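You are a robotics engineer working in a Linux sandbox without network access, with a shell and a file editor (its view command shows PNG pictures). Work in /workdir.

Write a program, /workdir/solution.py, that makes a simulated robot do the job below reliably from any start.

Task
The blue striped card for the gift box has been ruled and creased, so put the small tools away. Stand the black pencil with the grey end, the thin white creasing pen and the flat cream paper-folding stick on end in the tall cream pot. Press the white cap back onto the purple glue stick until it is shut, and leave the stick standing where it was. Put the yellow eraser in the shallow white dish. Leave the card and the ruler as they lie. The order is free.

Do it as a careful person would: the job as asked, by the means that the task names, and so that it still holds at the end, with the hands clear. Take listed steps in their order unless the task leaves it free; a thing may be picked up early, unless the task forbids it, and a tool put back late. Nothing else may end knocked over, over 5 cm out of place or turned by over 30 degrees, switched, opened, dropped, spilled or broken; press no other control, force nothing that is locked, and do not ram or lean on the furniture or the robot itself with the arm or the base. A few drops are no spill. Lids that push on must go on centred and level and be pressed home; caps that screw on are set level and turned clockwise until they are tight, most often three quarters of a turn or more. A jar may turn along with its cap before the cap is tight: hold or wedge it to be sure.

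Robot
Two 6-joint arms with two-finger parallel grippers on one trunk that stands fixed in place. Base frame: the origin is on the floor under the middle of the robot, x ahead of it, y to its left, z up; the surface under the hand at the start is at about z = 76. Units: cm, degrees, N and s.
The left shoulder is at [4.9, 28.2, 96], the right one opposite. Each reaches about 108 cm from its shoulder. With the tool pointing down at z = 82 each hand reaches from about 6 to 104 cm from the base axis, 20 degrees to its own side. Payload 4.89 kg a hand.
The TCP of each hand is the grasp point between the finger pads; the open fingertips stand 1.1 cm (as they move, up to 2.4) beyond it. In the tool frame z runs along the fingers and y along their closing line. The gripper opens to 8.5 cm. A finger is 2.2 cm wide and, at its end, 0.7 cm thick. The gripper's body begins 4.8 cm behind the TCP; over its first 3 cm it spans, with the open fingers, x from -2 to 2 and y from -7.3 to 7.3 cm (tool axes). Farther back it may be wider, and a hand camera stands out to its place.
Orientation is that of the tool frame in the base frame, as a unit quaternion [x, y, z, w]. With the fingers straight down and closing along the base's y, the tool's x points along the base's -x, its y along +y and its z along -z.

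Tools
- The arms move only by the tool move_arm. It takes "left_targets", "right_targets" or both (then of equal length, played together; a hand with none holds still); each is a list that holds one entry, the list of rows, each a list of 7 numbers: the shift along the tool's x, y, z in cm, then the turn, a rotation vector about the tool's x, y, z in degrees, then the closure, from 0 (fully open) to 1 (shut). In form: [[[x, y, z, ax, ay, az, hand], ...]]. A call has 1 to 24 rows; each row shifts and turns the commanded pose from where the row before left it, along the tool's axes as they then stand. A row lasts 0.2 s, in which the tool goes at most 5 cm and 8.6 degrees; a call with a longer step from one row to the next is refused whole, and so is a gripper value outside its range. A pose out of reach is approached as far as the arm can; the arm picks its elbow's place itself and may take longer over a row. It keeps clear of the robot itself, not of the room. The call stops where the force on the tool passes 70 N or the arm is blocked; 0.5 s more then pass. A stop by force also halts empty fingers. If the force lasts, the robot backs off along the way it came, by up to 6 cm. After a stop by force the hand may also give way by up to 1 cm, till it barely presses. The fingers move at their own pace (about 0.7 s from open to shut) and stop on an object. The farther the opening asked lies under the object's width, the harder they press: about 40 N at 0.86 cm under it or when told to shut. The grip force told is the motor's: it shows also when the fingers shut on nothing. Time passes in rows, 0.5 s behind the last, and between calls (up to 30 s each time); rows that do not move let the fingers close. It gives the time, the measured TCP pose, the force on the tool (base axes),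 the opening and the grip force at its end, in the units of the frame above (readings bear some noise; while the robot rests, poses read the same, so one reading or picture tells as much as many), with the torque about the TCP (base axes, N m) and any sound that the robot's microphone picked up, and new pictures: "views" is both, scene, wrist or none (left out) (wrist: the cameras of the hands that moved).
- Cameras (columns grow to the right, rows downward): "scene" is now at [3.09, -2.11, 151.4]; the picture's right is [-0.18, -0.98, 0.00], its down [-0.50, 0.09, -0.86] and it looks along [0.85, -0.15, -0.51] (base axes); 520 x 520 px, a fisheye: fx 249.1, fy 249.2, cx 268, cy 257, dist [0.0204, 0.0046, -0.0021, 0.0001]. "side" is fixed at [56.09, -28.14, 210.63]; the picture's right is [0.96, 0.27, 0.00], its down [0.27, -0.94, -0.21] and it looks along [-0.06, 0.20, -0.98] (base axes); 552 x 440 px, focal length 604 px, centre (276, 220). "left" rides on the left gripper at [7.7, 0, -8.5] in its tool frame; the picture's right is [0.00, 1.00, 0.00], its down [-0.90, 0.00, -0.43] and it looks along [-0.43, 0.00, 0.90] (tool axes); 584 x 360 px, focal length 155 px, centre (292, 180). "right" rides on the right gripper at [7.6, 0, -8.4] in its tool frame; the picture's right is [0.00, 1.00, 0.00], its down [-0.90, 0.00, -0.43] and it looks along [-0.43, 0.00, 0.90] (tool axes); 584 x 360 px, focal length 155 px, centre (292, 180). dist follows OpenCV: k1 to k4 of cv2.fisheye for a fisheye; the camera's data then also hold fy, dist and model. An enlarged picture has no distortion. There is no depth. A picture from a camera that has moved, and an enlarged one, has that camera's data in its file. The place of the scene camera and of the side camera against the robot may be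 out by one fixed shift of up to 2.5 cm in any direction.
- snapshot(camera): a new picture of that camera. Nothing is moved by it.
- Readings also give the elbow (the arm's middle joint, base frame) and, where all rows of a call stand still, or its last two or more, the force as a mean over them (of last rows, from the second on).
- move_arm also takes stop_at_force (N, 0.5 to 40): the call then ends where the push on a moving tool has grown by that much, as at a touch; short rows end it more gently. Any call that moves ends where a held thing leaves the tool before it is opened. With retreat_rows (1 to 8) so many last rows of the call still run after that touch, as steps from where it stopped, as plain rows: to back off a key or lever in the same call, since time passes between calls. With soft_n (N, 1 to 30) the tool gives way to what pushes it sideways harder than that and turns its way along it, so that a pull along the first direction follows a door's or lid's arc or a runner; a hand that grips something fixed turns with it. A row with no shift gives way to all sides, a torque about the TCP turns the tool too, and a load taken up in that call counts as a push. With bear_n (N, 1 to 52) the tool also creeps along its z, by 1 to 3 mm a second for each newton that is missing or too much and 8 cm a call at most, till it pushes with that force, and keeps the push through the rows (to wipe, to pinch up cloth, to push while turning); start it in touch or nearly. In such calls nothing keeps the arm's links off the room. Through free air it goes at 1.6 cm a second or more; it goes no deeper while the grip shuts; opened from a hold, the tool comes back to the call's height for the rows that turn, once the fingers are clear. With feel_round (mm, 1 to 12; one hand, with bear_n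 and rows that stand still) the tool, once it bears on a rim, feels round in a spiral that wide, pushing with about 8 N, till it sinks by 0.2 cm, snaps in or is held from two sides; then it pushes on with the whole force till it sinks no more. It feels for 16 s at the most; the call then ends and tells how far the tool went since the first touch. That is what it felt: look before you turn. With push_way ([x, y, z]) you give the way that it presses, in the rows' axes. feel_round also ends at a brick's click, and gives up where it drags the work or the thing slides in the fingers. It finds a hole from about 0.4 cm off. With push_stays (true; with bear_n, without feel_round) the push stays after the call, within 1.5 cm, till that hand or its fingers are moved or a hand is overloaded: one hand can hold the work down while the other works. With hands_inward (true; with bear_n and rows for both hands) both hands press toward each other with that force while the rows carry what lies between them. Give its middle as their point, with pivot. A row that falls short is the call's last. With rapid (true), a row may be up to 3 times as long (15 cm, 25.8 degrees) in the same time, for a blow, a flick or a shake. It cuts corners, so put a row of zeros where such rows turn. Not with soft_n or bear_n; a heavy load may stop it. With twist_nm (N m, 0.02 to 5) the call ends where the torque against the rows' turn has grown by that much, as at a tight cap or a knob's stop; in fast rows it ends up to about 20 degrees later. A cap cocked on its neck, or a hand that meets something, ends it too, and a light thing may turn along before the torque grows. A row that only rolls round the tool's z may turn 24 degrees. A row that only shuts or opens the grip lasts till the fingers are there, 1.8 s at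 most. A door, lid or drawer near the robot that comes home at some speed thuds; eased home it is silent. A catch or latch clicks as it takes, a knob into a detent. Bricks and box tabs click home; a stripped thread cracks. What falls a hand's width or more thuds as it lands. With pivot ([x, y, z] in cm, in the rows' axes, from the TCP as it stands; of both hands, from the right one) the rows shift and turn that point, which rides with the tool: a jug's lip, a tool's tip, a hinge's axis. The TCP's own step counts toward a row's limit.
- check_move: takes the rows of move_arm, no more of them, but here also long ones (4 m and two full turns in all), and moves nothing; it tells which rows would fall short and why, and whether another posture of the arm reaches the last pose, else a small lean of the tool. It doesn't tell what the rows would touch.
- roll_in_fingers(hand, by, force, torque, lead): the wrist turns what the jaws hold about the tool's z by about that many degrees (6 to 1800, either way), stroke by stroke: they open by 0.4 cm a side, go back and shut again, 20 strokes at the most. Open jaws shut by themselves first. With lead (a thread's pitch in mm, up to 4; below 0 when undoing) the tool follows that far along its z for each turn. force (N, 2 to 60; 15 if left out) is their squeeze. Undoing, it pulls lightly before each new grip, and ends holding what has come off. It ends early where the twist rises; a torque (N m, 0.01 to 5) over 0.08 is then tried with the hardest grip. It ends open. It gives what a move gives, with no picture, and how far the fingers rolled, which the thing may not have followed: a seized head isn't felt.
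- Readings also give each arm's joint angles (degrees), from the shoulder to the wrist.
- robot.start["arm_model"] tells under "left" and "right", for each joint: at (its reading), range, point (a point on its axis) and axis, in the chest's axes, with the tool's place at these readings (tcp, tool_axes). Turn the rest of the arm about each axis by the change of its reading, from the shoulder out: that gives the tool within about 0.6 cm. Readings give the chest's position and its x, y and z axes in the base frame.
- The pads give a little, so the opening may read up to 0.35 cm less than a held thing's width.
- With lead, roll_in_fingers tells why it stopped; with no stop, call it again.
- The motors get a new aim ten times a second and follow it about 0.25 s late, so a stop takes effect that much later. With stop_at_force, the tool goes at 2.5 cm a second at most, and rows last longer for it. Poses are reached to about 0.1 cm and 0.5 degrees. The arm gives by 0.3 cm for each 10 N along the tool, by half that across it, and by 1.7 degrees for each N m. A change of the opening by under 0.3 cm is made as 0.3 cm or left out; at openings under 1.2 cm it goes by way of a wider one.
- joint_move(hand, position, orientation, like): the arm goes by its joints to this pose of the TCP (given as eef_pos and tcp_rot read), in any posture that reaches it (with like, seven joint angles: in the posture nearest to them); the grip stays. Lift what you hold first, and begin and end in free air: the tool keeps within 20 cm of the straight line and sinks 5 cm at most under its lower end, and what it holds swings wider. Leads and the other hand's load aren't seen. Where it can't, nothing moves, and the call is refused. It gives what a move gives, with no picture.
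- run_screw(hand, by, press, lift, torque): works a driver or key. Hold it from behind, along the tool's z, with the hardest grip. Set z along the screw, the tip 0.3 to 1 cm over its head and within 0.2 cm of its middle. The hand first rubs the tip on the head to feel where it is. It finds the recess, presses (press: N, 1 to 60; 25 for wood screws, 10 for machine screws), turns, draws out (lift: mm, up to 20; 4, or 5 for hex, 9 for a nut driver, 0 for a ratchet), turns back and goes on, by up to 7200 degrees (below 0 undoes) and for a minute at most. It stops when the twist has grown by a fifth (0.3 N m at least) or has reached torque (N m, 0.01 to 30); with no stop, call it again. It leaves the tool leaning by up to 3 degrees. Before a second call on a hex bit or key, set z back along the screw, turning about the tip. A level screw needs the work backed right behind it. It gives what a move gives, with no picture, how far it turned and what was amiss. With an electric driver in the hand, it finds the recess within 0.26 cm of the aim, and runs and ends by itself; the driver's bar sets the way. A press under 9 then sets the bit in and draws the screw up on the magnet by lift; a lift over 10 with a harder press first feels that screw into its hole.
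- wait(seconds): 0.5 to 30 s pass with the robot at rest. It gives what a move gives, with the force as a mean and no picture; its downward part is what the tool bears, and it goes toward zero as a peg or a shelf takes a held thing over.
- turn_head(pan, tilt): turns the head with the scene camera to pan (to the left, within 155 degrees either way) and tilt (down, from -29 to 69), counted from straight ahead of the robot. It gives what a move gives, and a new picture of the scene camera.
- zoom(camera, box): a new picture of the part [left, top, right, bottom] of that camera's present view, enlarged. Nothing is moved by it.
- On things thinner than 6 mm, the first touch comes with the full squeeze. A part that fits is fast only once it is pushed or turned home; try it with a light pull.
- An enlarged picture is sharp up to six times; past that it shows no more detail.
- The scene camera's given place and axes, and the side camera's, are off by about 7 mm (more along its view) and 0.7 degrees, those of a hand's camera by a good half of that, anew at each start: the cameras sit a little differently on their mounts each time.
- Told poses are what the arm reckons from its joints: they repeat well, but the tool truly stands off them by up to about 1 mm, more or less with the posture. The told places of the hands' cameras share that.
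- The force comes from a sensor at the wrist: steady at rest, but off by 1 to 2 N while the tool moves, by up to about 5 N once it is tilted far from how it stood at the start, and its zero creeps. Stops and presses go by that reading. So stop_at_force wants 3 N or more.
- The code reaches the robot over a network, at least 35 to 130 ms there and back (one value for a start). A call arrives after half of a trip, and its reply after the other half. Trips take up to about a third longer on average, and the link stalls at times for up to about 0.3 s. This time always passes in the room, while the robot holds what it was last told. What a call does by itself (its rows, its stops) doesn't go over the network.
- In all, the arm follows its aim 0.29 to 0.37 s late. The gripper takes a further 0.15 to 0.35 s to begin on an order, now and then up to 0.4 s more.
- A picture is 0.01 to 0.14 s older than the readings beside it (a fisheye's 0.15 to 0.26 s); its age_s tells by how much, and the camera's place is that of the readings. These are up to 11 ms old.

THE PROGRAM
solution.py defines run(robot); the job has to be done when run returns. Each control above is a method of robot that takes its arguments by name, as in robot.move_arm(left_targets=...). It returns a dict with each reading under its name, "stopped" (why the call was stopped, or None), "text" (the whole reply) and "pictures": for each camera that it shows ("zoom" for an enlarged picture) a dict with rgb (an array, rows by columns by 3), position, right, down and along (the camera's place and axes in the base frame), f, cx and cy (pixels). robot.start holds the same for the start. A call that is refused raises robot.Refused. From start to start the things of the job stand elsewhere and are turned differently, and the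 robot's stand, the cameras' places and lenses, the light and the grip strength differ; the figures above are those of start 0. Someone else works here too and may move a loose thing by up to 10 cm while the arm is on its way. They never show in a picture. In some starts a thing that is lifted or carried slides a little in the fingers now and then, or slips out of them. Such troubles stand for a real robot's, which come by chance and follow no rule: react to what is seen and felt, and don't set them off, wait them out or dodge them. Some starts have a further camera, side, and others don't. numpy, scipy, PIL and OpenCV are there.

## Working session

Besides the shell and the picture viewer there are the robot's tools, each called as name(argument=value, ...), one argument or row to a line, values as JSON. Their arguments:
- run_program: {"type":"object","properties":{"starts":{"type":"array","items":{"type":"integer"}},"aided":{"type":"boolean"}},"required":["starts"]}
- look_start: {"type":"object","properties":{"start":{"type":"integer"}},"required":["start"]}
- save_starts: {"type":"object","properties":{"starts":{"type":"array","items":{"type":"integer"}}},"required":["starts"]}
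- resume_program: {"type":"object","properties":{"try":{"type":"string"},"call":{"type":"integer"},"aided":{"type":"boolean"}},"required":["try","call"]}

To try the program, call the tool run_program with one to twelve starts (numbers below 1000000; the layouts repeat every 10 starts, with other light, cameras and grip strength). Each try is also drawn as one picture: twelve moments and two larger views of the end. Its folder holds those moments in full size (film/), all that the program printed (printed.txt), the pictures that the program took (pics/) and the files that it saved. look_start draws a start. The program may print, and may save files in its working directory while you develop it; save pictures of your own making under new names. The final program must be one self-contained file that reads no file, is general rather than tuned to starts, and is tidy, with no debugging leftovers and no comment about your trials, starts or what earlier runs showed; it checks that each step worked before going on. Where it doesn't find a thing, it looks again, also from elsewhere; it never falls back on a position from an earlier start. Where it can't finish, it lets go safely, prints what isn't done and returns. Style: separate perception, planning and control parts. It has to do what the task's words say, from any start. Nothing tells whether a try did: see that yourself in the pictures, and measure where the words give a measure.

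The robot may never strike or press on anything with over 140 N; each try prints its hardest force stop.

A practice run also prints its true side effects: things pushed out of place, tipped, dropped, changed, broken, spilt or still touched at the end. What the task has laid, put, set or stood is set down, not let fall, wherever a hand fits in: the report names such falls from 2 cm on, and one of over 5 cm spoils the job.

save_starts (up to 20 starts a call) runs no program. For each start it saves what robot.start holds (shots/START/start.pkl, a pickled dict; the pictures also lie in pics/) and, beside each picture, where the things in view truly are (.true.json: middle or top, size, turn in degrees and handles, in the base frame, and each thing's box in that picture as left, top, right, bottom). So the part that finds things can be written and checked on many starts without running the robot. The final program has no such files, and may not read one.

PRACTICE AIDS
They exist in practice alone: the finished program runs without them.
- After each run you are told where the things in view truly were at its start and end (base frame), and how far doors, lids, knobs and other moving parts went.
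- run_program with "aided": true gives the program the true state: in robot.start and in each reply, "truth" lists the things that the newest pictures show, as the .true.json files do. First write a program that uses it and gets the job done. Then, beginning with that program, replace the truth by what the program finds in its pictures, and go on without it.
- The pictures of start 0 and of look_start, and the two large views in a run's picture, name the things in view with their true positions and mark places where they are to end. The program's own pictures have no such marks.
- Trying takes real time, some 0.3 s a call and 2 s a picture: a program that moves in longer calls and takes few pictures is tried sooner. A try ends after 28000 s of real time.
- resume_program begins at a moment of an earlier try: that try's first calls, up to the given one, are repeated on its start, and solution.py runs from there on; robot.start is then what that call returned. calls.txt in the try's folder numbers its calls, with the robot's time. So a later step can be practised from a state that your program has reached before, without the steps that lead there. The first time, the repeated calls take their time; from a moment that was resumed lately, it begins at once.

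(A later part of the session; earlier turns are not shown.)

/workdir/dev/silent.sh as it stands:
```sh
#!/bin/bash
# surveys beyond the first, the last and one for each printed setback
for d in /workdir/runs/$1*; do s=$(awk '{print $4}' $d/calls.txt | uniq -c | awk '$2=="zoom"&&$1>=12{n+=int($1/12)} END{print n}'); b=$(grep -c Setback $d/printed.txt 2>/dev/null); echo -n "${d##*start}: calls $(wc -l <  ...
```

```bash
cd /workdir/dev && cat parts/2a_camera.py; sed -n 1,149p parts/2b_shapes.py; sed -n 340,370p parts/2b_shapes.py
```

```text
# ----------------------------------------------------------------------------
# Perception: cameras and pictures
# ----------------------------------------------------------------------------

MAX_ZOOM = 6.0
TILE_OVERLAP = 0.1
EDGE_DIRECTIONS = 8

# A colour is one or more ranges of pinkness, of warmth and of brightness against the surroundings.
LIT = (-0.8, 3.0)
COLOURS = {
    "white": [((-0.04, 0.06), (-0.02, 0.15), LIT)],
    "bright white": [((-0.04, 0.07), (-0.02, 0.15), (-0.2, 3.0))],
    "cream": [((-0.04, 0.09), (0.12, 0.3), LIT)],
    "mirrored white": [((-0.02, 0.19), (0.02, 0.25), LIT)],
    "glossy white": [((-0.02, 0.25), (0.02, 0.35), LIT)],
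    "desk-lit white": [((0.07, 0.3), (0.1, 0.42), (-3.0, 3.0))],
    "shaded white": [((-0.11, 0.04), (0.02, 0.6), (-3.0, 0.0))],
    "shaded cream": [((0.0, 0.16), (0.26, 0.6), (-3.0, -0.1))],
    "yellow": [((-2.0, 0.02), (0.38, 4.0), LIT)],
    "purple": [((0.28, 2.0), (-1.0, 0.0), (-1.2, 3.0))],
    "rose": [((0.26, 0.7), (0.25, 0.52), LIT)],
    "grey": [((-0.05, 0.13), (-0.35, 0.07), (-3.0, 0.15))],
    "black": [((-0.05, 0.22), (-0.42, 0.13), (-3.0, -0.4)), ((-0.05, 0.5), (-0.2, 0.35), (-3.0, -0.85))],
    "desk": [((0.16, 0.33), (0.14, 0.3), LIT)],
    "card": [((-0.05, 0.01), (-0.17, -0.04), LIT)],
}
COLOURS["bare"] = COLOURS["desk"] + COLOURS["card"]
COLOURS["any white"] = COLOURS["white"] + COLOURS["shaded white"]
COLOURS["side-lit white"] = COLOURS["bright white"] + COLOURS["desk-lit white"]
COLOURS["hollow"] = COLOURS["shaded white"] + COLOURS["shaded cream"]
COLOUR_SLACK = np.array([0.06, 0.07, 0.25], np.float32)
LOST_IN_GLARE = np.array([0.07, 0.09, 0.0], np.float32)
GAINED_IN_SHADE = np.array([0.0, 0.1, 0.0], np.float32)
CLEAR_CONTRAST = np.array([0.09, 0.09, 0.3], np.float32)


@dataclass(frozen=True)
class Pinhole:
    """A camera's place, its axes as rows (right, down, along), focal length and picture centre."""
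    position: np.ndarray
    axes: np.ndarray
    focal: float
    centre: np.ndarray

    @classmethod
    def of(cls, picture):
        axes = np.array([picture["right"], picture["down"], picture["along"]], float)
        return cls(np.array(picture["position"], float), axes, picture["f"], np.array([picture["cx"], picture["cy"]]))

    def project(self, points):
        local = (points - self.position) @ self.axes.T
        return self.centre + self.focal * local[..., :2] / np.maximum(local[..., 2:], 0.1)

    def rays(self, pixels):
        return unit((pixels - self.centre) / self.focal @ self.axes[:2] + self.axes[2])

    def pixels_per_cm(self, points):
        return self.focal / np.maximum((points - self.position) @ self.axes[2], 1.0)

    def doubt(self, point):
        """How far off a thing on the desk may seem from here."""
        offset = self.position - point
        return 0.15 + 0.014 * (offset @ offset) / max(offset[2], 3.0)


class View:
    """A picture with its camera's lens and colour cast, and the spheres of the robot that hide a part of it."""
    CELL = 4

    def __init__(self, rgb, lens, cast, blockers):
        self.rgb, self.lens, self.cast = rgb, lens, cast
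        self.size = np.array(rgb.shape[1::-1])
        rays = lens.rays(np.dstack(np.meshgrid(*(np.arange(0, side, self.CELL) for side in self.size))))
        self.clear = np.ones(rays.shape[:2], bool)
        for *centre, radius in blockers:
            offset = centre - lens.position
            self.clear &= rays @ offset < np.sqrt(max(offset @ offset - radius ** 2, 0))

    @cached_property
    def tints(self):
        red, green, blue = cv2.split(np.log(cv2.GaussianBlur(self.rgb + np.float32(24), (0, 0), 0.8)))
        brightness = np.maximum.reduce([red, green, blue])
        brightness -= cv2.blur(brightness, (201, 201))
        return np.dstack([(red + blue) / 2 - green, red - blue, brightness]) - np.float32(self.cast)

    @cached_property
    def glare(self):
        """How nearly the red is overexposed, from 0 to 1."""
        return np.clip((self.rgb[..., :1] - np.float32(235)) / 18, 0, 1)

    @cached_property
    def edge_distances(self):
        """For each direction, how far each pixel lies from an edge that runs that way."""
        dx, dy = (cv2.Sobel(cv2.GaussianBlur(self.rgb, (0, 0), 1.2), cv2.CV_16S, *way) for way in ((1, 0), (0, 1)))
        edges = cv2.Canny(dx, dy, 18, 30, L2gradient=True) > 0
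        doubled_angle = np.angle(-((dx[edges] + 1j * dy[edges]) ** 2).sum(axis=1))
        distances = []
        for direction in np.linspace(0, 2 * np.pi, EDGE_DIRECTIONS, endpoint=False):
            empty = np.ones(edges.shape, np.uint8)
            empty[edges] = np.cos(doubled_angle - direction) < 0.75
            distances.append(cv2.distanceTransform(empty, cv2.DIST_L2, 3))
        return np.minimum(distances, 1e3)

    def pixels(self, points):
        """The rows and columns at which points appear, and whether they are in sight."""
        exact = self.lens.project(points)
        column, row = np.moveaxis(np.clip(exact, 0, self.size - 1).astype(int), -1, 0)
        inside = (np.abs(exact[..., 0] - column) < 1) & (np.abs(exact[..., 1] - row) < 1)
        return row, column, inside & self.clear[row // self.CELL, column // self.CELL]

    def past(self, screens, points):
        """Whether points show past these standing things."""
        return ~np.any([screen.hides(points, self.lens.position, 0.2) for screen in screens], axis=0)

    def colour_match(self, points, colour, shaded=False):
        """How well the points suit a colour, from 0 to 1, and whether they are in sight."""
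        row, column, in_sight = self.pixels(points)
        tints = self.tints[row, column]
        least = tints - (tints[..., 2:] < 0) * GAINED_IN_SHADE if shaded else tints
        most = tints + self.glare[row, column] * LOST_IN_GLARE
        misses = [(np.maximum(low - most, least - high) / COLOUR_SLACK).max(axis=-1)
                  for low, high in np.array(COLOURS[colour], np.float32).transpose(0, 2, 1)]
        return np.clip(1 - np.min(misses, axis=0), 0, 1), in_sight

    def contrast(self, points, others):
        """How clearly the points differ in colour from the others, from 0 to 1."""
        here, there = self.pixels(points)[:2], self.pixels(others)[:2]
        difference = (self.tints[here] - self.tints[there]) * (1 + self.glare[there])
        return np.minimum(np.linalg.norm(difference / CLEAR_CONTRAST, axis=-1), 1.0)

    def edge_match(self, points, onward, tolerance):
        """How near the points lie to edges that run toward the onward points, from 0 to 1."""
        row, column, in_sight = self.pixels(points)
        run = self.lens.project(onward) - self.lens.project(points)
        direction = np.round(heading(run) * EDGE_DIRECTIONS / 180).astype(int) % EDGE_DIRECTIONS
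        allowed = np.hypot(1.3, tolerance * self.lens.pixels_per_cm(points))
        return 1 / (1 + (self.edge_distances[direction, row, column] / allowed) ** 2), in_sight


class Camera:
    """A hand camera. It takes enlarged pictures of a part of the room and joins them."""

    def __init__(self, robot, arm, other_arm):
        self.robot, self.arm, self.other_arm = robot, arm, other_arm
        picture = robot.start["pictures"][arm.side]
        lens = Pinhole.of(picture)
        self.size = np.array(picture["rgb"].shape[1::-1])
        self.mount = replace(lens, position=(lens.position - arm.position) @ arm.axes, axes=lens.axes @ arm.axes)
        self.correction, self.cast = np.zeros(3), np.zeros(3)

    @property
    def lens(self):
        return replace(self.mount, position=self.arm.to_base(self.mount.position),
                       axes=self.mount.axes @ self.arm.axes.T)

    def faces(self, point):
        """Whether the camera looks down on a point."""
        pixel = self.lens.project(point)
        return bool(np.all((pixel > 0) & (pixel < self.size))) and unit(self.lens.position - point)[2] > 0.42

    def blockers(self):
        """Spheres round the fingers, their load and the other arm."""
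        spheres = finger_spheres(self.arm.gap)
        if self.arm.held is not None:
            spheres = np.vstack([spheres, self.arm.held.spheres() + [0, 0, 0, 0.3]])
        return np.vstack([np.c_[self.arm.to_base(spheres[:, :3]), spheres[:, 3]],
                          self.other_arm.kinematics.spheres(self.other_arm.pose, 0.5)])

    def look(self, points, tiles=(1, 1), past_hand=True):
        """A view of these points, joined from so many pictures across and down."""
        pixels = np.clip(self.lens.project(points), 0, self.size)
        low, high = pixels.min(axis=0), pixels.max(axis=0)
        cover = 1 + (np.array(tiles) - 1) * (1 - TILE_OVERLAP)
        tile = self.size * max(((high - low) / (cover * self.size)).max(), 1 / MAX_ZOOM)
        extent = np.minimum(tile * cover, self.size)
        low = np.clip((low + high - extent) / 2, 0, self.size - extent)
        corners = itertools.product(*map(np.linspace, low, low + extent - tile, tiles))
        pictures = [self.robot.zoom(camera=self.arm.side, box=[int(v) for v in (*corner, *(corner + tile))])
                    ["pictures"]["zoom"] for corner in corners]
        lens = Pinhole.of(pictures[0])
        lens = replace(lens, position=lens.position + self.arm.axes @ self.correction)
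        rgb = pictures[0]["rgb"] if len(pictures) == 1 else join_pictures(pictures)
        return View(rgb, lens, self.cast, self.blockers() if past_hand else ())


def join_pictures(pictures):
    """Blend overlapping pictures into the first one's pixel grid."""
    first = Pinhole.of(pictures[0])
    height, width = pictures[0]["rgb"].shape[:2]
    weight = (np.outer(np.bartlett(height), np.bartlett(width)) + 1e-4)[..., None]
    scales = [first.focal / picture["f"] for picture in pictures]
    warps = [np.c_[scale * np.eye(2), first.centre - scale * Pinhole.of(picture).centre]
             for scale, picture in zip(scales, pictures)]
    size = tuple(int(v) for v in warps[-1] @ [width - 8, height - 8, 1])
    total = sum(cv2.warpAffine(np.dstack([picture["rgb"] * weight, weight]).astype(np.float32), warp, size)
                for picture, warp in zip(pictures, warps))
    return (total[..., :3] / np.maximum(total[..., 3:], 1e-6)).round().astype(np.uint8)


# ----------------------------------------------------------------------------
# Perception: matching shapes to a view
# ----------------------------------------------------------------------------

# A profile lists corners as (place along the axis, half width, colour up to the next corner).
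# The glue stick's ends at its collar, so that it suits the stick both open and shut.
PROFILES = {
    "pencil": [(-7.55, 0, "grey"), (-7.55, 0.37, "grey"), (-5.55, 0.37, None), (-5.2, 0.37, "black"),
               (6.85, 0.37, "mirrored white"), (7.65, 0.02, None)],
    "pen": [(-6.78, 0, "white"), (-6.78, 0.37, "white"), (-6.1, 0.45, "white"), (1.88, 0.47, "rose"),
            (5.05, 0.49, "rose"), (5.07, 0.3, None), (6.1, 0.08, None), (6.8, 0.06, None)],
    "folding stick": [(-7.1, 0, "cream"), (-7.1, 0.95, "cream"), (5.68, 0.95, "cream"), (6.3, 0.77, "cream"),
                      (7.1, 0.32, "cream"), (7.15, 0, None)],
    "eraser": [(-2.27, 0.95, None), (-2.05, 1.0, "yellow"), (0.66, 0.99, "mirrored white"), (2.27, 0.95, None)],
    "cap": [(-1.25, 0, "shaded white"), (-1.25, 0.9, "white"), (-1.25, 1.13, "glossy white"),
            (1.15, 1.13, "bright white"), (1.27, 1.03, "bright white"), (1.27, 0, None)],
    "glue stick": [(-3.7, 1.05, "glossy white"), (-2.53, 1.07, "purple"), (1.78, 1.08, "glossy white"),
                   (2.06, 1.05, None)],
    "pot": [(-4.47, 3.02, "glossy white"), (4.46, 3.2, "white"), (4.46, 2.79, "hollow"), (4.46, 0, None)],
    "dish": [(1.82, 5.18, "white"), (1.85, 4.99, "white"), (1.85, 0, None)],
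}
TELLTALE_COLOURS = ("rose", "black", "cream", "yellow")
BOXY = ("eraser", "folding stick")
FAINT = 0.28
SEEN = 0.42
SURE = 0.58
FINE = 0.04
GRID = 0.3
LIT_DEPTH = 3.0
TRIALS = 20000
RANDOM = np.random.default_rng(0)

# Edges of an open finger pad in the tool frame, with y counted from the pad's face.
PAD_OUTLINE = np.array([[(-1.05, 0.0, -2.5), (-1.03, 0.0, 0.6)], [(-0.6, 0.0, 1.08), (0.7, 0.0, 1.1)],
                        [(0.97, 0.1, 0.98), (0.97, 0.62, 0.98)], [(1.1, 0.67, 0.15), (1.1, 0.67, 0.7)],
                        [(-0.95, 0.0, -2.64), (-0.6, 0.0, -2.64)]])

Match = namedtuple("Match", "score thing")


def cap_colours(pose):
    """The colours that replace those of a standing cap where it lies on its side or is raised into the hand's shade."""
    if np.all(np.abs(pose.axis[..., 2]) < 0.7):
        return {"white": "side-lit white", "bright white": "side-lit white", "glossy white": "white"}
    return {"bright white": "any white"} if np.all(pose.centre[..., 2] > DESK + 3.0) else {}


class Shape:
    """The edges and colours that a thing shows, sampled at a spacing, at most so often from corner to corner.

    A sample is (place along the axis, half width, angle from the side that faces the camera,
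    -1 or 1 on the outline, -1 or 1 on an end face).
    """

    def __init__(self, name, spacing, most=100):
        self.name, self.size = name, SIZES[name]
        profile = PROFILES[name]
        edges, flanks, patches = [], [], defaultdict(list)
        for (*first, colour), (*second, _) in zip(profile, profile[1:]):
            run = np.subtract(second, first)
            count = min(int(round(np.linalg.norm(run) / spacing)), most)
            for share in (np.arange(count) + 0.5) / count:
                spot = first + share * run
                if run[0] > 0.15:
                    edges += [[(*(spot + step * run), 90 * side, side, 0) for step in (0, 0.01)] for side in (-1, 1)]
                    patches[colour] += [(*spot, angle, 0, 0) for angle in (-35, 0, 35)]
                    if colour in TELLTALE_COLOURS:
                        flanks += [(*(spot + (0, 0.5 * abs(side))), 90 * side, side, 0) for side in (0, -1, 1)]
                elif self.end_at(spot[0]):
                    patches[colour] += [(*spot, angle, 0, self.end_at(spot[0])) for angle in (45, 135, 225, 315)]
        for (*_, colour_before), (along, radius, colour) in zip(profile[:1] + profile, profile):
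            end = self.end_at(along)
            if radius > 0.2 and (end or colour != colour_before):
                angles = np.linspace(-180, 180, int(np.clip(2 * np.pi * radius / spacing, 8, 32)), endpoint=False)
                edges += [[(along, radius, angle + step, 0, end) for step in (0, 1)]
                          for angle in angles if end or abs(angle) < 80]
        self.edges, self.onward = np.array(edges, np.float32).transpose(1, 0, 2)
        self.flanks = np.array(flanks, np.float32)
        thirds = np.digitize(self.edges[:, 0] / self.size.length, [-1 / 6, 1 / 6])
        self.stretches = np.eye(3, dtype=np.float32)[thirds * (name in RODS)]
        self.patches = {colour: np.array(samples, np.float32) for colour, samples in patches.items() if colour}
        self.main_colour = max(self.patches, key=lambda colour: len(self.patches[colour]))

    def end_at(self, along):
        return np.sign(along) * (abs(along) > self.size.length / 2 - 0.15)

    def place(self, samples, poses, eye):
        """Where the samples lie in each pose, and whether their side and their end squarely face the eye."""
        along, radius, angle, outline, end = samples.T
        flatness = self.size.thickness / self.size.width
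        frames = np.stack([poses.axis, poses.across, np.cross(poses.axis, poses.across)], axis=1).astype(np.float32)
        beyond, beside, above = (frames @ (eye - poses.centre).astype(np.float32)[..., None]).transpose(1, 0, 2)
        above, angle = above / flatness, np.radians(angle)
        away = np.hypot(beside, above) + 1e-6
        side_faces = away * np.where(outline, 0.7, np.cos(angle)) > radius * (1 + np.abs(beyond) * radius / 40)
        if self.name in BOXY:
            beside, above = np.cbrt(np.cbrt([beside, above]))
        angle = angle + np.arctan2(above, beside) - outline * np.arcsin(np.minimum(radius / away, 1))
        cos, sin = np.cos(angle), np.sin(angle)
        if self.name in BOXY:
            radius = radius / np.maximum(np.maximum(np.abs(cos), np.abs(sin)), 0.78)
        local = np.stack([np.broadcast_to(along, cos.shape), radius * cos, radius * flatness * sin], axis=-1)
        return poses.centre[:, None] + local @ frames, side_faces, beyond * end > self.size.length / 2

    def edge_scores(self, view, poses, tolerance, exposed, least, screens):
        points, side_faces, end_faces = self.place(self.edges, poses, view.lens.position)
        match, in_sight = view.edge_match(points, self.place(self.onward, poses, view.lens.position)[0], tolerance)
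        facing = (side_faces | end_faces) & exposed(points)
        seen = (facing & in_sight & view.past(screens, points)).astype(np.float32)
        expected = np.maximum(np.maximum(seen.sum(axis=1), least * facing.sum(axis=1)), 0.2 * len(self.edges))
        in_stretches = np.maximum(seen @ self.stretches, least * facing @ self.stretches)
        weakest_stretch = (((match * seen) @ self.stretches + 1) / (in_stretches + 1)).min(axis=1)
        return (match * seen).sum(axis=1) / expected * np.minimum(0.6 + weakest_stretch, 1.0)

    def colour_scores(self, view, poses, exposed, screens):
        logs, weights = 0.0, 1e-6
        recoloured = cap_colours(poses[:1]) if self.name == "cap" else {}
        on_end = self.name in RODS and np.all(np.abs(poses.axis[:1, 2]) > 0.7)
        for colour, samples in self.patches.items():
            points, side_faces, end_faces = self.place(samples, poses, view.lens.position)
            match, in_sight = view.colour_match(points, recoloured.get(colour, colour), shaded=on_end)
            seen = np.where(samples[:, 4], end_faces, side_faces) & exposed(points)
            seen &= in_sight & view.past(screens, points)
            count = seen.sum(axis=1)
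            logs = logs + np.sqrt(count) * np.log(0.1 + 0.9 * (match * seen).sum(axis=1) / np.maximum(count, 1))
            weights = weights + np.sqrt(count)
        return np.exp(logs / weights)

    def contrast_scores(self, view, poses):
        """How clearly the telltale colour stands out against what lies on either side of it."""
        if not len(self.flanks):
            return 1.0
        points = self.place(self.flanks, poses, view.lens.position)[0]
        middle, left, right = (points[:, first::3] for first in range(3))
        return np.minimum(0.35 + np.minimum(view.contrast(middle, left), view.contrast(middle, right)).mean(axis=1), 1)

    def scores(self, view, poses, tolerance, exposed=lambda points: True, least=0.6, screens=()):
        """How well each pose suits the view, from 0 to 1.

        Only points that are exposed count. The score falls where under `least` of these is in sight
        past the screens, and for a rod that is seen end on.
        """
        scores = (self.edge_scores(view, poses, tolerance, exposed, least, screens)
                  * self.colour_scores(view, poses, exposed, screens) * self.contrast_scores(view, poses))
        broadside = np.linalg.norm(np.cross(poses.axis, unit(view.lens.position - poses.centre)), axis=1)
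        return scores * np.minimum(broadside / 0.33, 1.0) if self.name in RODS else scores


SHAPES = {name: Shape(name, 0.35) for name in SIZES}


def rim_cover(view, rod, pot):
    """How clearly the pot's near rim and its far rim are covered where a rod's middle line crosses them."""
    angles = np.arange(0.0, 360.0)
    rim, onward = (pot.top + np.multiply.outer((POT_BORE, pot.size.width / 2), level(angles + step)) for step in (0, 1))
    match, in_sight = view.edge_match(rim, onward, 0.1)
    cover = (1 - match) * in_sight
    offsets = np.abs((rim - rod.centre) @ unit(np.cross(rod.axis, rod.centre - view.lens.position)))
    near = level(angles) @ (view.lens.position - pot.top) > 0
    return [np.take_along_axis(cover[:, half], np.argsort(offsets[:, half])[:, :5], 1).mean() for half in (near, ~near)]


def mount_error(view, arm):
    """How far a hand camera sits off its told place, in the tool frame, as the open pads show."""
    lines = np.concatenate([(PAD_OUTLINE + [0, arm.gap / 2, 0]) * [1, side, 1] for side in (-1, 1)])
    points = np.linspace(lines[:, 0], lines[:, 1], 13)
    points, onward = points[:-1].reshape(-1, 3), points[1:].reshape(-1, 3)

    def score(errors, tolerance):
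        match, _ = view.edge_match(*(arm.to_base(p - errors[:, None]) for p in (points, onward)), tolerance)
        return match.mean(axis=1)

    trials = RANDOM.normal(0, 0.55, (TRIALS, 3))
    rough = trials[np.argmax(score(trials, 0.08))]
    return rough + 0.08 * maximise(lambda steps, tolerance: score(rough + 0.08 * steps, tolerance / 2), 3, 0.15)
```

run_program(
  starts=[4000,4101,4202,4303,4404,4505,4606,4707,4808,4909],
)

```text
start 4000: the program ran to its end; ended at 329 s after 215 calls; force stops 0; side effects: none; picture: runs/032_start4000/film.png
truly, at the start (base frame, cm): graphite pencil middle [72.1, 27.5, 76.4], turned -134.0 degrees; brush pot middle [47.7, 2.2, 80.5], turned -115.0 degrees; creasing pen middle [81.0, -9.4, 76.5], turned -104.0 degrees; paper burnisher middle [70.7, -11.5, 76.3], turned 72.0 degrees; glue stick middle [40.9, -3.5, 79.7], turned 127.0 degrees; eraser middle [66.6, 2.6, 76.5], turned -148.0 degrees; bead dish middle [51.9, -30.7, 77.9], turned 5.0 degrees; gift tag middle [67.0, -26.0, 76.0], its own corners [[62.3, -23.4, 76.0], [62.8, -29.4, 76.0], [71.7, -28.6, 76.0], [71.2, -22.6, 76.0]], 100% lying open; gift tag middle [66.5, -35.5, 76.0], its own corners [[62.4, -32.0, 76.0], [61.7, -37.9, 76.0], [70.6, -39.0, 76.0], [71.3, -33.1, 76.0]], 100% lying open; glue stick cap middle [48.0, 10.0, 77.2], turned -90.0 degrees; ink pad lid middle [67.4, -48.0, 77.7], turned to -0.0 degrees (shut 0.0, open 150.0); ink pad middle [67.5, -48.0, 76.7], turned -90.0 degrees; star stamp middle [79.0, -38.0, 79.0], turned -98.0 degrees
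truly, at the end (base frame, cm): graphite pencil middle [48.4, 0.4, 83.5], turned 170.0 degrees; brush pot middle [47.7, 2.2, 80.5], turned -115.0 degrees; creasing pen middle [49.2, 3.1, 82.9], turned 161.0 degrees; paper burnisher middle [48.7, 1.8, 82.8], turned 163.0 degrees; glue stick middle [40.9, -3.5, 79.7], turned 126.0 degrees; eraser middle [51.8, -31.2, 77.2], turned -150.0 degrees; bead dish middle [51.9, -30.7, 77.9], turned 5.0 degrees
truly, parts that move: ink pad lid turns from 0 (shut) to 150 (open) degrees: -0 at the start, -0 to -0 on the way, -0 at the end

start 4101: the program ran to its end; ended at 338 s after 215 calls; force stops 0; side effects: none; picture: runs/032_start4101/film.png
truly, at the start (base frame, cm): graphite pencil middle [89.7, 9.3, 76.4], turned -60.0 degrees; brush pot middle [50.3, -13.2, 80.5], turned -79.0 degrees; creasing pen middle [75.2, -10.0, 76.5], turned 127.0 degrees; paper burnisher middle [77.6, -24.3, 76.3], turned 95.0 degrees; glue stick middle [43.4, -2.5, 79.7], turned -59.0 degrees; eraser middle [71.6, -28.5, 76.5], turned -144.0 degrees; bead dish middle [55.9, -41.8, 77.9], turned -54.0 degrees; glue stick cap middle [48.0, 0.0, 77.2], turned -90.0 degrees; striped card middle [77.5, 10.5, 76.0], its own corners [[62.5, 21.4, 76.0], [62.3, 0.0, 76.0], [92.0, -0.4, 76.0], [92.2, 21.1, 76.0]], 100% lying open; gift tag middle [66.5, -45.5, 76.0], its own corners [[62.4, -42.0, 76.0], [61.7, -47.9, 76.0], [70.6, -49.0, 76.0], [71.3, -43.1, 76.0]], 100% lying open; ink pad lid middle [67.4, -58.0, 77.7], turned to -0.0 degrees (shut 0.0, open 150.0); bonbon charm middle [70.4, 29.0, 76.3], turned -117.0 degrees; gift tag middle [67.0, -36.0, 76.0], its own corners [[62.3, -33.4, 76.0],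 [62.8, -39.4, 76.0], [71.7, -38.6, 76.0], [71.2, -32.6, 76.0]], 100% lying open; ink pad middle [67.5, -58.0, 76.7], turned -90.0 degrees; star stamp middle [79.0, -48.0, 79.0], turned -98.0 degrees
truly, at the end (base frame, cm): graphite pencil middle [50.0, -13.8, 83.7], turned 159.0 degrees; brush pot middle [50.3, -13.2, 80.5], turned -79.0 degrees; creasing pen middle [51.9, -12.5, 82.9], turned 149.0 degrees; paper burnisher middle [51.3, -13.8, 83.0], turned 148.0 degrees; glue stick middle [43.5, -2.5, 79.7], turned -61.0 degrees; eraser middle [55.6, -42.0, 77.2], turned -150.0 degrees; bead dish middle [55.9, -41.8, 77.9], turned -54.0 degrees
truly, parts that move: ink pad lid turns from 0 (shut) to 150 (open) degrees: -0 at the start, -0 to -0 on the way, -0 at the end

start 4202: the program ran to its end; ended at 331 s after 213 calls; force stops 0; side effects: none; picture: runs/032_start4202/film.png
truly, at the start (base frame, cm): graphite pencil middle [69.1, 11.5, 76.4], turned -179.0 degrees; brush pot middle [44.4, 3.3, 80.5], turned 15.0 degrees; creasing pen middle [66.5, -18.2, 76.5], turned 0.0 degrees; paper burnisher middle [75.0, -25.8, 76.3], turned -153.0 degrees; glue stick middle [66.1, 16.1, 79.7], turned -162.0 degrees; eraser middle [78.3, -5.8, 76.5], turned -88.0 degrees; bead dish middle [62.3, -38.1, 77.9], turned 15.0 degrees; glue stick cap middle [53.0, 0.0, 77.2], turned -90.0 degrees; bonbon charm middle [75.4, 29.0, 76.3], turned -117.0 degrees
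truly, at the end (base frame, cm): graphite pencil middle [45.2, 5.2, 83.6], turned -175.0 degrees; brush pot middle [44.4, 3.3, 80.5], turned 15.0 degrees; creasing pen middle [43.3, 3.4, 82.5], turned 47.0 degrees; paper burnisher middle [45.3, 2.3, 83.0], turned 167.0 degrees; glue stick middle [66.1, 16.0, 79.7], turned -162.0 degrees; eraser middle [61.7, -37.8, 77.4], turned -90.0 degrees; bead dish middle [62.3, -38.1, 77.9], turned 15.0 degrees
truly, parts that move: ink pad lid turns from 0 (shut) to 150 (open) degrees: -0 at the start, -0 to -0 on the way, -0 at the end

start 4303: the program ran to its end; ended at 338 s after 213 calls; force stops 0; side effects: none; picture: runs/032_start4303/film.png
truly, at the start (base frame, cm): graphite pencil middle [76.5, 29.2, 76.4], turned 158.0 degrees; brush pot middle [50.1, -4.9, 80.5], turned -156.0 degrees; creasing pen middle [64.8, -13.9, 76.5], turned -45.0 degrees; paper burnisher middle [70.3, 6.3, 76.3], turned 10.0 degrees; glue stick middle [55.5, 21.1, 79.7], turned -47.0 degrees; eraser middle [88.9, -8.7, 76.5], turned 43.0 degrees; bead dish middle [53.1, -36.3, 77.9], turned 126.0 degrees; glue stick cap middle [48.0, 10.0, 77.2], turned -90.0 degrees; gift tag middle [67.0, -26.0, 76.0], its own corners [[62.3, -23.4, 76.0], [62.8, -29.4, 76.0], [71.7, -28.6, 76.0], [71.2, -22.6, 76.0]], 100% lying open; gift tag middle [66.5, -35.5, 76.0], its own corners [[62.4, -32.0, 76.0], [61.7, -37.9, 76.0], [70.6, -39.0, 76.0], [71.3, -33.1, 76.0]], 100% lying open; striped card middle [77.5, 20.4, 76.0], its own corners [[62.5, 31.4, 76.0], [62.3, 10.0, 76.0], [92.0, 9.6, 76.0], [92.2, 31.1, 76.0]], 100% lying open; bonbon charm middle [70.4, 39.0, 76.3], turned -117.0 degrees
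truly, at the end (base frame, cm): graphite pencil middle [51.7, -6.2, 83.5], turned -158.0 degrees; brush pot middle [50.1, -4.9, 80.5], turned -156.0 degrees; creasing pen middle [49.6, -3.3, 83.2], turned 90.0 degrees; paper burnisher middle [51.2, -4.7, 82.9], turned 15.0 degrees; glue stick middle [55.6, 21.1, 79.7], turned -45.0 degrees; eraser middle [53.2, -36.1, 77.2], turned 45.0 degrees; bead dish middle [53.1, -36.3, 77.9], turned 126.0 degrees
truly, parts that move: ink pad lid turns from 0 (shut) to 150 (open) degrees: -0 at the start, -0 to -0 on the way, -0 at the end

start 4404: the program ran to its end; ended at 341 s after 211 calls; force stops 0; side effects: none; picture: runs/032_start4404/film.png
truly, at the start (base frame, cm): graphite pencil middle [79.6, 11.2, 76.4], turned 147.0 degrees; brush pot middle [54.9, 9.3, 80.5], turned 45.0 degrees; creasing pen middle [72.7, -13.8, 76.5], turned 173.0 degrees; paper burnisher middle [73.0, -21.0, 76.3], turned 25.0 degrees; glue stick middle [65.9, 1.1, 79.7], turned 112.0 degrees; eraser middle [86.0, -16.3, 76.5], turned -42.0 degrees; bead dish middle [42.6, -26.5, 77.9], turned 47.0 degrees; glue stick cap middle [48.0, 5.0, 77.2], turned -90.0 degrees; gift tag middle [67.0, -31.0, 76.0], its own corners [[62.2, -28.4, 76.0], [62.8, -34.4, 76.0], [71.7, -33.6, 76.0], [71.2, -27.6, 76.0]], 100% lying open; gift tag middle [66.5, -40.5, 76.0], its own corners [[62.4, -37.0, 76.0], [61.7, -42.9, 76.0], [70.6, -44.0, 76.0], [71.3, -38.1, 76.0]], 100% lying open; striped card middle [77.5, 15.4, 76.0], its own corners [[62.5, 26.4, 76.0], [62.3, 5.0, 76.0], [92.0, 4.6, 76.0], [92.2, 26.1, 76.0]], 100% lying open; bonbon charm middle [70.4, 34.0, 76.3], turned -117.0 degrees; wooden star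 middle [82.4, -33.0, 76.2], turned -90.0 degrees; star stamp middle [79.0, -43.0, 79.0], turned -98.0 degrees; ink pad lid middle [67.4, -53.0, 77.7], turned to -0.0 degrees (shut 0.0, open 150.0); ink pad middle [67.5, -53.0, 76.7], turned -90.0 degrees
truly, at the end (base frame, cm): graphite pencil middle [55.2, 11.3, 83.7], turned 30.0 degrees; brush pot middle [54.9, 9.3, 80.5], turned 45.0 degrees; creasing pen middle [56.3, 8.4, 82.7], turned -142.0 degrees; paper burnisher middle [55.7, 10.0, 82.9], turned -149.0 degrees; glue stick middle [66.0, 1.1, 79.7], turned 114.0 degrees; eraser middle [42.2, -26.7, 77.2], turned -30.0 degrees; bead dish middle [42.6, -26.5, 77.9], turned 47.0 degrees
truly, parts that move: ink pad lid turns from 0 (shut) to 150 (open) degrees: -0 at the start, -0 to -0 on the way, -0 at the end

start 4505: the program ran to its end; ended at 499 s after 337 calls; force stops 0; side effects: none; picture: runs/032_start4505/film.png
truly, at the start (base frame, cm): graphite pencil middle [74.1, 15.9, 76.4], turned 157.0 degrees; brush pot middle [66.2, -24.9, 80.5], turned 78.0 degrees; creasing pen middle [75.2, -36.2, 76.5], turned -80.0 degrees; paper burnisher middle [75.7, -11.2, 76.3], turned -160.0 degrees; glue stick middle [61.1, -2.5, 79.7], turned -138.0 degrees; eraser middle [65.9, -9.5, 76.5], turned 75.0 degrees; bead dish middle [41.7, -13.1, 77.9], turned -38.0 degrees; gift tag middle [67.0, -36.0, 76.0], its own corners [[62.2, -33.4, 76.0], [62.8, -39.4, 76.0], [71.7, -38.6, 76.0], [71.2, -32.6, 76.0]], 100% lying open; glue stick cap middle [48.0, 0.0, 77.2], turned -90.0 degrees; gift tag middle [66.5, -45.5, 76.0], its own corners [[62.4, -42.0, 76.0], [61.7, -47.9, 76.0], [70.6, -49.0, 76.0], [71.3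, -43.1, 76.0]], 100% lying open; bonbon charm middle [70.4, 29.0, 76.3], turned -117.0 degrees
truly, at the end (base frame, cm): graphite pencil middle [67.1, -24.3, 83.9], turned 84.0 degrees; brush pot middle [66.2, -24.9, 80.5], turned 78.0 degrees; creasing pen middle [66.3, -26.9, 83.0], turned 155.0 degrees; paper burnisher middle [67.1, -25.5, 82.8], turned 152.0 degrees; glue stick middle [61.0, -2.4, 79.7], turned -136.0 degrees; eraser middle [41.7, -13.1, 77.2], turned 75.0 degrees; bead dish middle [41.7, -13.1, 77.9], turned -38.0 degrees
truly, parts that move: ink pad lid turns from 0 (shut) to 150 (open) degrees: -0 at the start, -0 to -0 on the way, -0 at the end
Setback with the pen: the pen does not go down into the pot.

start 4606: the program ran to its end; ended at 350 s after 237 calls; force stops 0; side effects: none; picture: runs/032_start4606/film.png
truly, at the start (base frame, cm): graphite pencil middle [69.9, 15.9, 76.4], turned 106.0 degrees; brush pot middle [53.9, 12.3, 80.5], turned 102.0 degrees; creasing pen middle [69.6, -15.8, 76.5], turned 40.0 degrees; paper burnisher middle [73.7, -2.6, 76.3], turned -36.0 degrees; glue stick middle [37.2, 14.9, 79.7], turned 36.0 degrees; eraser middle [84.1, -32.0, 76.5], turned -101.0 degrees; bead dish middle [56.0, -8.4, 77.9], turned 3.0 degrees; bonbon charm middle [65.4, 34.0, 76.3], turned -117.0 degrees; gift tag middle [62.0, -31.0, 76.0], its own corners [[57.2, -28.4, 76.0], [57.8, -34.4, 76.0], [66.7, -33.6, 76.0], [66.2, -27.6, 76.0]], 100% lying open; gift tag middle [61.5, -40.5, 76.0], its own corners [[57.4, -37.0, 76.0], [56.7, -42.9, 76.0], [65.6, -44.0, 76.0], [66.3, -38.1, 76.0]], 100% lying open; striped card middle [72.5, 15.4, 76.0], its own corners [[57.5, 26.4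, 76.0], [57.3, 5.0, 76.0], [87.0, 4.6, 76.0], [87.2, 26.1, 76.0]], 100% lying open; star stamp middle [74.0, -43.0, 79.0], turned -98.0 degrees; wooden star middle [77.4, -33.0, 76.2], turned -90.0 degrees; red paper middle [66.0, 55.0, 76.0], its own corners [[58.0, 61.9, 76.0], [59.1, 47.0, 76.0], [74.0, 48.0, 76.0], [73.0, 63.0, 76.0]], 100% lying open; ink pad lid middle [62.4, -53.0, 77.7], turned to -0.0 degrees (shut 0.0, open 150.0); ink pad middle [62.5, -53.0, 76.7], turned -90.0 degrees
truly, at the end (base frame, cm): graphite pencil middle [53.9, 10.6, 83.3], turned 44.0 degrees; brush pot middle [53.9, 12.3, 80.5], turned 102.0 degrees; creasing pen middle [52.9, 11.1, 82.7], turned -16.0 degrees; paper burnisher middle [54.7, 13.0, 82.9], turned -149.0 degrees; glue stick middle [37.2, 14.9, 79.7], turned 37.0 degrees; eraser middle [56.0, -8.3, 77.2], turned -105.0 degrees; bead dish middle [56.0, -8.4, 77.9], turned 3.0 degrees
truly, parts that move: ink pad lid turns from 0 (shut) to 150 (open) degrees: -0 at the start, -0 to -0 on the way, -0 at the end

start 4707: the program ran to its end; ended at 347 s after 214 calls; force stops 0; side effects: none; picture: runs/032_start4707/film.png
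truly, at the start (base frame, cm): graphite pencil middle [81.7, 7.0, 76.4], turned -158.0 degrees; brush pot middle [40.9, -2.7, 80.5], turned -136.0 degrees; creasing pen middle [54.9, -6.6, 76.5], turned -69.0 degrees; paper burnisher middle [57.1, -22.7, 76.3], turned -160.0 degrees; glue stick middle [41.2, 34.7, 79.7], turned 105.0 degrees; eraser middle [77.1, -21.3, 76.5], turned 97.0 degrees; bead dish middle [42.4, -26.1, 77.9], turned 172.0 degrees; bonbon charm middle [65.4, 34.0, 76.3], turned -117.0 degrees; striped card middle [72.5, 15.4, 76.0], its own corners [[57.5, 26.4, 76.0], [57.3, 5.0, 76.0], [87.0, 4.6, 76.0], [87.2, 26.1, 76.0]], 100% lying open; glue stick cap middle [43.0, 5.0, 77.2], turned -90.0 degrees; gift tag middle [62.0, -31.0, 76.0], its own corners [[57.2, -28.4, 76.0], [57.8, -34.4, 76.0], [66.7, -33.6, 76.0], [66.2, -27.6, 76.0]], 100% lying open; red paper middle [66.0, 55.0, 76.0], its own corners [[58.0, 61.9, 76.0], [59.1, 47.0, 76.0], [74.0, 48.0, 76.0], [73.0, 63.0, 76.0]], 100% lying open
truly, at the end (base frame, cm): graphite pencil middle [41.8, -1.5, 83.8], turned -6.0 degrees; brush pot middle [40.9, -2.7, 80.5], turned -136.0 degrees; creasing pen middle [42.4, -1.8, 82.9], turned 158.0 degrees; paper burnisher middle [41.9, -3.2, 82.9], turned 166.0 degrees; glue stick middle [41.2, 34.8, 79.7], turned 105.0 degrees; eraser middle [42.5, -26.0, 77.2], turned 105.0 degrees; bead dish middle [42.4, -26.1, 77.9], turned 172.0 degrees
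truly, parts that move: ink pad lid turns from 0 (shut) to 150 (open) degrees: -0 at the start, -0 to -0 on the way, -0 at the end; spare drawer slides from 0 (shut) to 90 (open) mm: 0 at the start, 0 to 0 on the way, 0 at the end

start 4808: the program ran to its end; ended at 331 s after 200 calls; force stops 0; side effects: none; picture: runs/032_start4808/film.png
truly, at the start (base frame, cm): graphite pencil middle [66.0, 22.8, 76.4], turned 170.0 degrees; brush pot middle [47.9, -6.8, 80.5], turned 55.0 degrees; creasing pen middle [64.3, -5.4, 76.5], turned -101.0 degrees; paper burnisher middle [74.2, -17.7, 76.3], turned 85.0 degrees; glue stick middle [42.7, 29.3, 79.7], turned 169.0 degrees; eraser middle [71.0, 6.3, 76.5], turned -15.0 degrees; bead dish middle [42.0, -32.8, 77.9], turned 151.0 degrees; bonbon charm middle [70.4, 39.0, 76.3], turned -117.0 degrees; glue stick cap middle [48.0, 10.0, 77.2], turned -90.0 degrees; striped card middle [77.5, 20.4, 76.0], its own corners [[62.5, 31.4, 76.0], [62.3, 10.0, 76.0], [92.0, 9.6, 76.0], [92.2, 31.1, 76.0]], 100% lying open; gift tag middle [67.0, -26.0, 76.0], its own corners [[62.3, -23.4, 76.0], [62.8, -29.4, 76.0], [71.7, -28.6, 76.0], [71.2, -22.6, 76.0]], 100% lying open; gift tag middle [66.5, -35.5, 76.0], its own corners [[62.4, -32.0, 76.0], [61.7, -37.9, 76.0], [70.6, -39.0, 76.0], [71.3, -33.1, 76.0]], 100% lying open
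truly, at the end (base frame, cm): graphite pencil middle [49.5, -6.2, 83.3], turned 154.0 degrees; brush pot middle [47.9, -6.8, 80.5], turned 55.0 degrees; creasing pen middle [48.2, -8.8, 83.1], turned 155.0 degrees; paper burnisher middle [48.9, -7.4, 82.9], turned -26.0 degrees; glue stick middle [42.6, 29.3, 79.7], turned 167.0 degrees; eraser middle [41.9, -32.8, 77.2], turned -15.0 degrees; bead dish middle [42.0, -32.8, 77.9], turned 151.0 degrees; glue stick cap middle [42.6, 29.3, 83.1], turned -136.0 degrees
truly, parts that move: ink pad lid turns from 0 (shut) to 150 (open) degrees: -0 at the start, -0 to -0 on the way, -0 at the end

start 4909: the program ran to its end; ended at 368 s after 224 calls; force stops 0; side effects: none; picture: runs/032_start4909/film.png
truly, at the start (base frame, cm): graphite pencil middle [64.8, 0.5, 76.4], turned 4.0 degrees; brush pot middle [43.3, -33.4, 80.5], turned -141.0 degrees; creasing pen middle [64.7, -11.6, 76.5], turned -63.0 degrees; paper burnisher middle [72.0, -23.0, 76.3], turned -82.0 degrees; glue stick middle [56.0, 6.9, 79.7], turned 168.0 degrees; eraser middle [69.5, -34.0, 76.5], turned -112.0 degrees; bead dish middle [38.0, -16.2, 77.9], turned -98.0 degrees; bonbon charm middle [65.4, 29.0, 76.3], turned -117.0 degrees; glue stick cap middle [43.0, 0.0, 77.2], turned -90.0 degrees; striped card middle [72.5, 10.5, 76.0], its own corners [[57.5, 21.4, 76.0], [57.3, 0.0, 76.0], [87.0, -0.4, 76.0], [87.2, 21.1, 76.0]], 100% lying open; gift tag middle [61.5, -45.5, 76.0], its own corners [[57.4, -42.0, 76.0], [56.7, -47.9, 76.0], [65.6, -49.0, 76.0], [66.3, -43.1, 76.0]], 100% lying open; gift tag middle [62.0, -36.0, 76.0], its own corners [[57.3, -33.4, 76.0], [57.8, -39.4, 76.0],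 [66.7, -38.6, 76.0], [66.2, -32.6, 76.0]], 100% lying open; ink pad lid middle [62.4, -58.0, 77.7], turned to -0.0 degrees (shut 0.0, open 150.0)
truly, at the end (base frame, cm): graphite pencil middle [42.9, -31.4, 83.8], turned 85.0 degrees; brush pot middle [43.3, -33.4, 80.5], turned -141.0 degrees; creasing pen middle [44.6, -34.5, 82.8], turned 70.0 degrees; paper burnisher middle [43.0, -34.6, 83.3], turned 56.0 degrees; glue stick middle [56.0, 6.9, 79.7], turned 170.0 degrees; eraser middle [38.1, -16.6, 77.2], turned -120.0 degrees; bead dish middle [38.0, -16.2, 77.9], turned -98.0 degrees
truly, parts that move: ink pad lid turns from 0 (shut) to 150 (open) degrees: -0 at the start, -0 to -0 on the way, -0 at the end
```

```bash
cd /workdir/dev && export OMP_NUM_THREADS=1 OPENBLAS_NUM_THREADS=1 && cp ../solution.py final_v4.py && cp -r parts parts_v6 && ./silent.sh 032; python capcheck.py 032; cat seq.sh z.py
```

```text
4000: calls 215 setbacks 0 extra 0; 4101: calls 215 setbacks 0 extra 0; 4202: calls 213 setbacks 0 extra 0; 4303: calls 213 setbacks 0 extra 0; 4404: calls 211 setbacks 0 extra 0; 4505: calls 337 setbacks 1 extra 0; 4606: calls 237 setbacks 0 extra 0; 4707: calls 214 setbacks 0 extra 0; 4808: calls 200 setbacks 0 extra 0; 4909: calls 224 setbacks 0 extra 0; 
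['4000 z82.85 0.6', '4101 z83.14 0.8', '4202 z82.85 0.5', '4303 z82.69 0.8', '4404 z82.90 0.8', '4505 z82.70 0.7', '4606 z82.88 0.8', '4707 z83.80 0.7', '4808 z82.97 0.8', '4909 z83.01 0.8']
['4000 z82.92 0.7', '4101 z83.01 0.7', '4202 z83.35 0.3', '4303 z83.15 0.7', '4404 z83.03 0.8', '4505 z83.09 0.8', '4606 z82.99 0.7', '4707 z83.14 0.6', '4808 z83.08 0.7', '4909 z82.96 0.6']
#!/bin/bash
sed -n "${2:-1},${3:-999}p" /workdir/runs/${1/_/_start}/calls.txt | awk '{k=$4; if(k==prev){n++} else {if(prev!="")printf "%s%d ", first, n; first=$1""substr($4,1,1); n=1; prev=k}} END{print first""n}'
# z.py RUN_START:call ... : show the zoom pictures of these calls
from core import *
ims=[];lab=[]
for a in sys.argv[1:]:
    r,c=a.split(':'); d='/workdir/runs/'+r.replace('_','_start')
    Z=[l.split() for l in open(d+'/calls.txt') if 'zoom' in l]; F=sorted(glob.glob(d+'/pics/*zoom.png'))
    k=[i for i,z in enumerate(Z) if int(z[0])>=int(c)][0]; ims.append(cv2.imread(F[k])[...,::-1].copy()); lab.append(f'{r}:{Z[k][0]} {Z[k][1]}s')
import os; n=int(os.environ.get("N",4)); montage(ims,min(len(ims),n),1280//n,labels=lab)
```

View /workdir/dev/a.png

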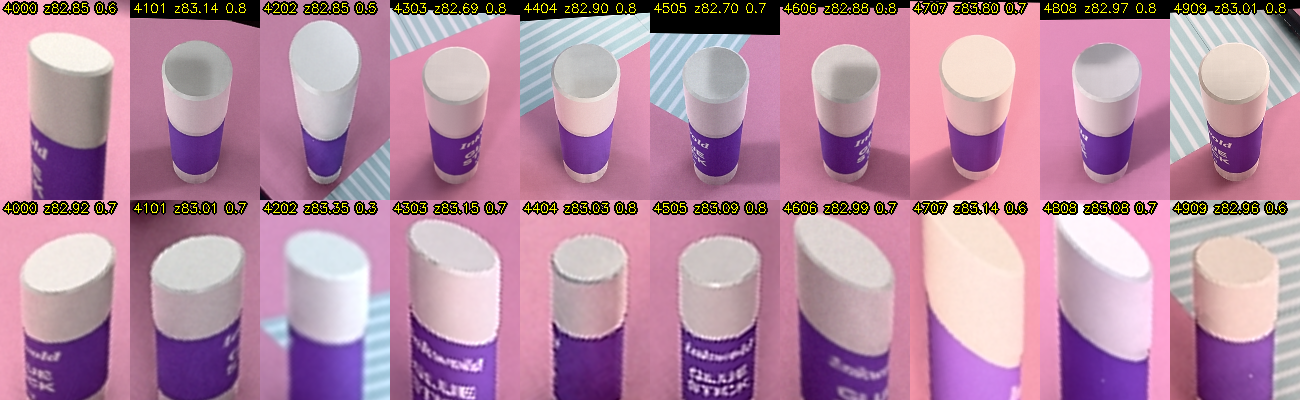

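```bash
cd /workdir/dev && export OMP_NUM_THREADS=1 OPENBLAS_NUM_THREADS=1 && cat capcheck.py; head -5 ../runs/032_start4707/calls.txt; for s in 4707 4202 4808; do ./seq.sh 032_$s 1 85; done; ./seq.sh 032_4505
```

```text
# capcheck.py RUN : last close-up and final survey crop of the glue stick, with the cap's fitted height
from core import *
ST=[(40.9,-3.5),(43.4,-2.5),(66.1,16.1),(55.5,21.1),(65.9,1.1),(61.1,-2.5),(37.2,14.9),(41.2,34.7),(42.7,29.3),(56,6.9)]
OV={int(a.split('=')[0]):eval(a.split('=')[1]) for a in sys.argv[2:]}
A=[];B=[];la=[];lb=[]
for d in sorted(glob.glob(f'/workdir/runs/{sys.argv[1]}*')):
    n=int(d.split('start')[-1]); st=Thing.along('glue stick',[*OV.get(n,ST[n%10]),79.7],UP); P=[]
    F=sorted(glob.glob(d+'/pics/*zoom.json'))
    for k,f in enumerate(F):
        L=Pinhole.of(json.load(open(f))); px=L.project(np.array([st.top+1.2*UP,st.top-4*UP]))
        if (px>8).all() and (px<[576,352]).all(): P.append((f,L,L.pixels_per_cm(st.top),k>=len(F)-12,np.linalg.norm(px[0]-px[1]),np.linalg.norm(L.position-st.top)))
    near=[p for p in P if p[2]>25 and p[5]<22][-1:]; far=sorted([p for p in P if p[3]],key=lambda p:p[4])[-1:]
    for sel,ims,lab in((near,A,la),(far,B,lb)):
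        if not sel: ims.append(np.zeros((20,13,3),np.uint8)); lab.append(str(n)); continue
        f,L,s=sel[0][:3]; im=cv2.imread(f[:-4]+'png')[...,::-1].copy(); v=View(im,L,0,())
        t=fit_on_desk(v,st,0.6).thing; m=fit_on_stick(v,t); c=L.project(t.top-1.2*UP); u=L.project(t.top)-c
        M=cv2.getRotationMatrix2D(tuple(c),heading(u)+90,30/s); M[:,2]+=np.array([65,100])-c
        ims.append(cv2.warpAffine(im,M,(130,200),flags=cv2.INTER_CUBIC)); lab.append(f"{n} z{m.thing.centre[2]:.2f} {m.score:.1f}")
montage(A+B,len(A),130,labels=la+lb); print(la); print(lb)
1 2.5 s move_arm
2 3.9 s move_arm
3 6.0 s move_arm
4 7.3 s move_arm
5 7.4 s zoom
1m4 5z4 9m2 11z12 23m1 24z2 26m1 27z3 30m5 35z4 39m1 40z3 43m9 52z2 54m4 58z1 59m1 60z1 61m1 62z2 64m5 69z3 72m2 74z2 76m1 77z2 79m2 81z1 82m2 84z1 85m1
1m4 5z4 9m2 11z12 23m1 24z4 28m1 29z4 33m5 38z4 42m1 43z3 46m9 55z2 57m4 61z1 62m3 65z1 66m1 67z2 69m5 74z3 77m2 79z1 80m2 82z1 83m2 85z1
1m4 5z4 9m2 11z12 23m1 24z3 27m1 28z4 32m5 37z5 42m1 43z3 46m9 55z2 57m4 61z1 62m2 64z1 65m1 66z2 68m5 73z3 76m3 79z1 80m1 81z1 82m2 84z1 85m1
1m4 5z4 9m2 11z12 23m1 24z3 27m1 28z5 33m5 38z5 43m1 44z5 49m9 58z2 60m4 64z1 65m1 66z3 69m2 71z4 75m1 76z4 80m1 81z5 86m5 91z3 94m1 95z2 97m2 99z1 100m2 102z1 103m1 104z2 106m1 107z3 110m1 111z4 115m6 121z4 125m1 126z2 128m1 129z1 130m2 132z1 133m2 135z1 136m2 138z2 140m1 141z2 143m1 144z3 147m6 153z4 157m1 158z2 160m1 161z3 164m1 165z2 167m2 169z2 171m1 172z3 175m1 176z2 178m2 180z3 183m1 184z2 186m3 189z3 192m1 193z2 195m4 199z4 203m1 204z2 206m3 209z3 212m1 213z2 215m11 226z12 238m1 239z2 241m1 242z2 244m1 245z4 249m6 255z5 260m2 262z2 264m1 265z3 268m1 269z2 271m2 273z3 276m1 277z1 278m2 280z1 281m2 283z1 284m1 285z2 287m1 288z2 290m3 293z1 294m1 295z2 297m6 303z4 307m2 309z3 312m1 313z1 314m2 316z1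 317m2 319z1 320m4 324z12 336m2
```

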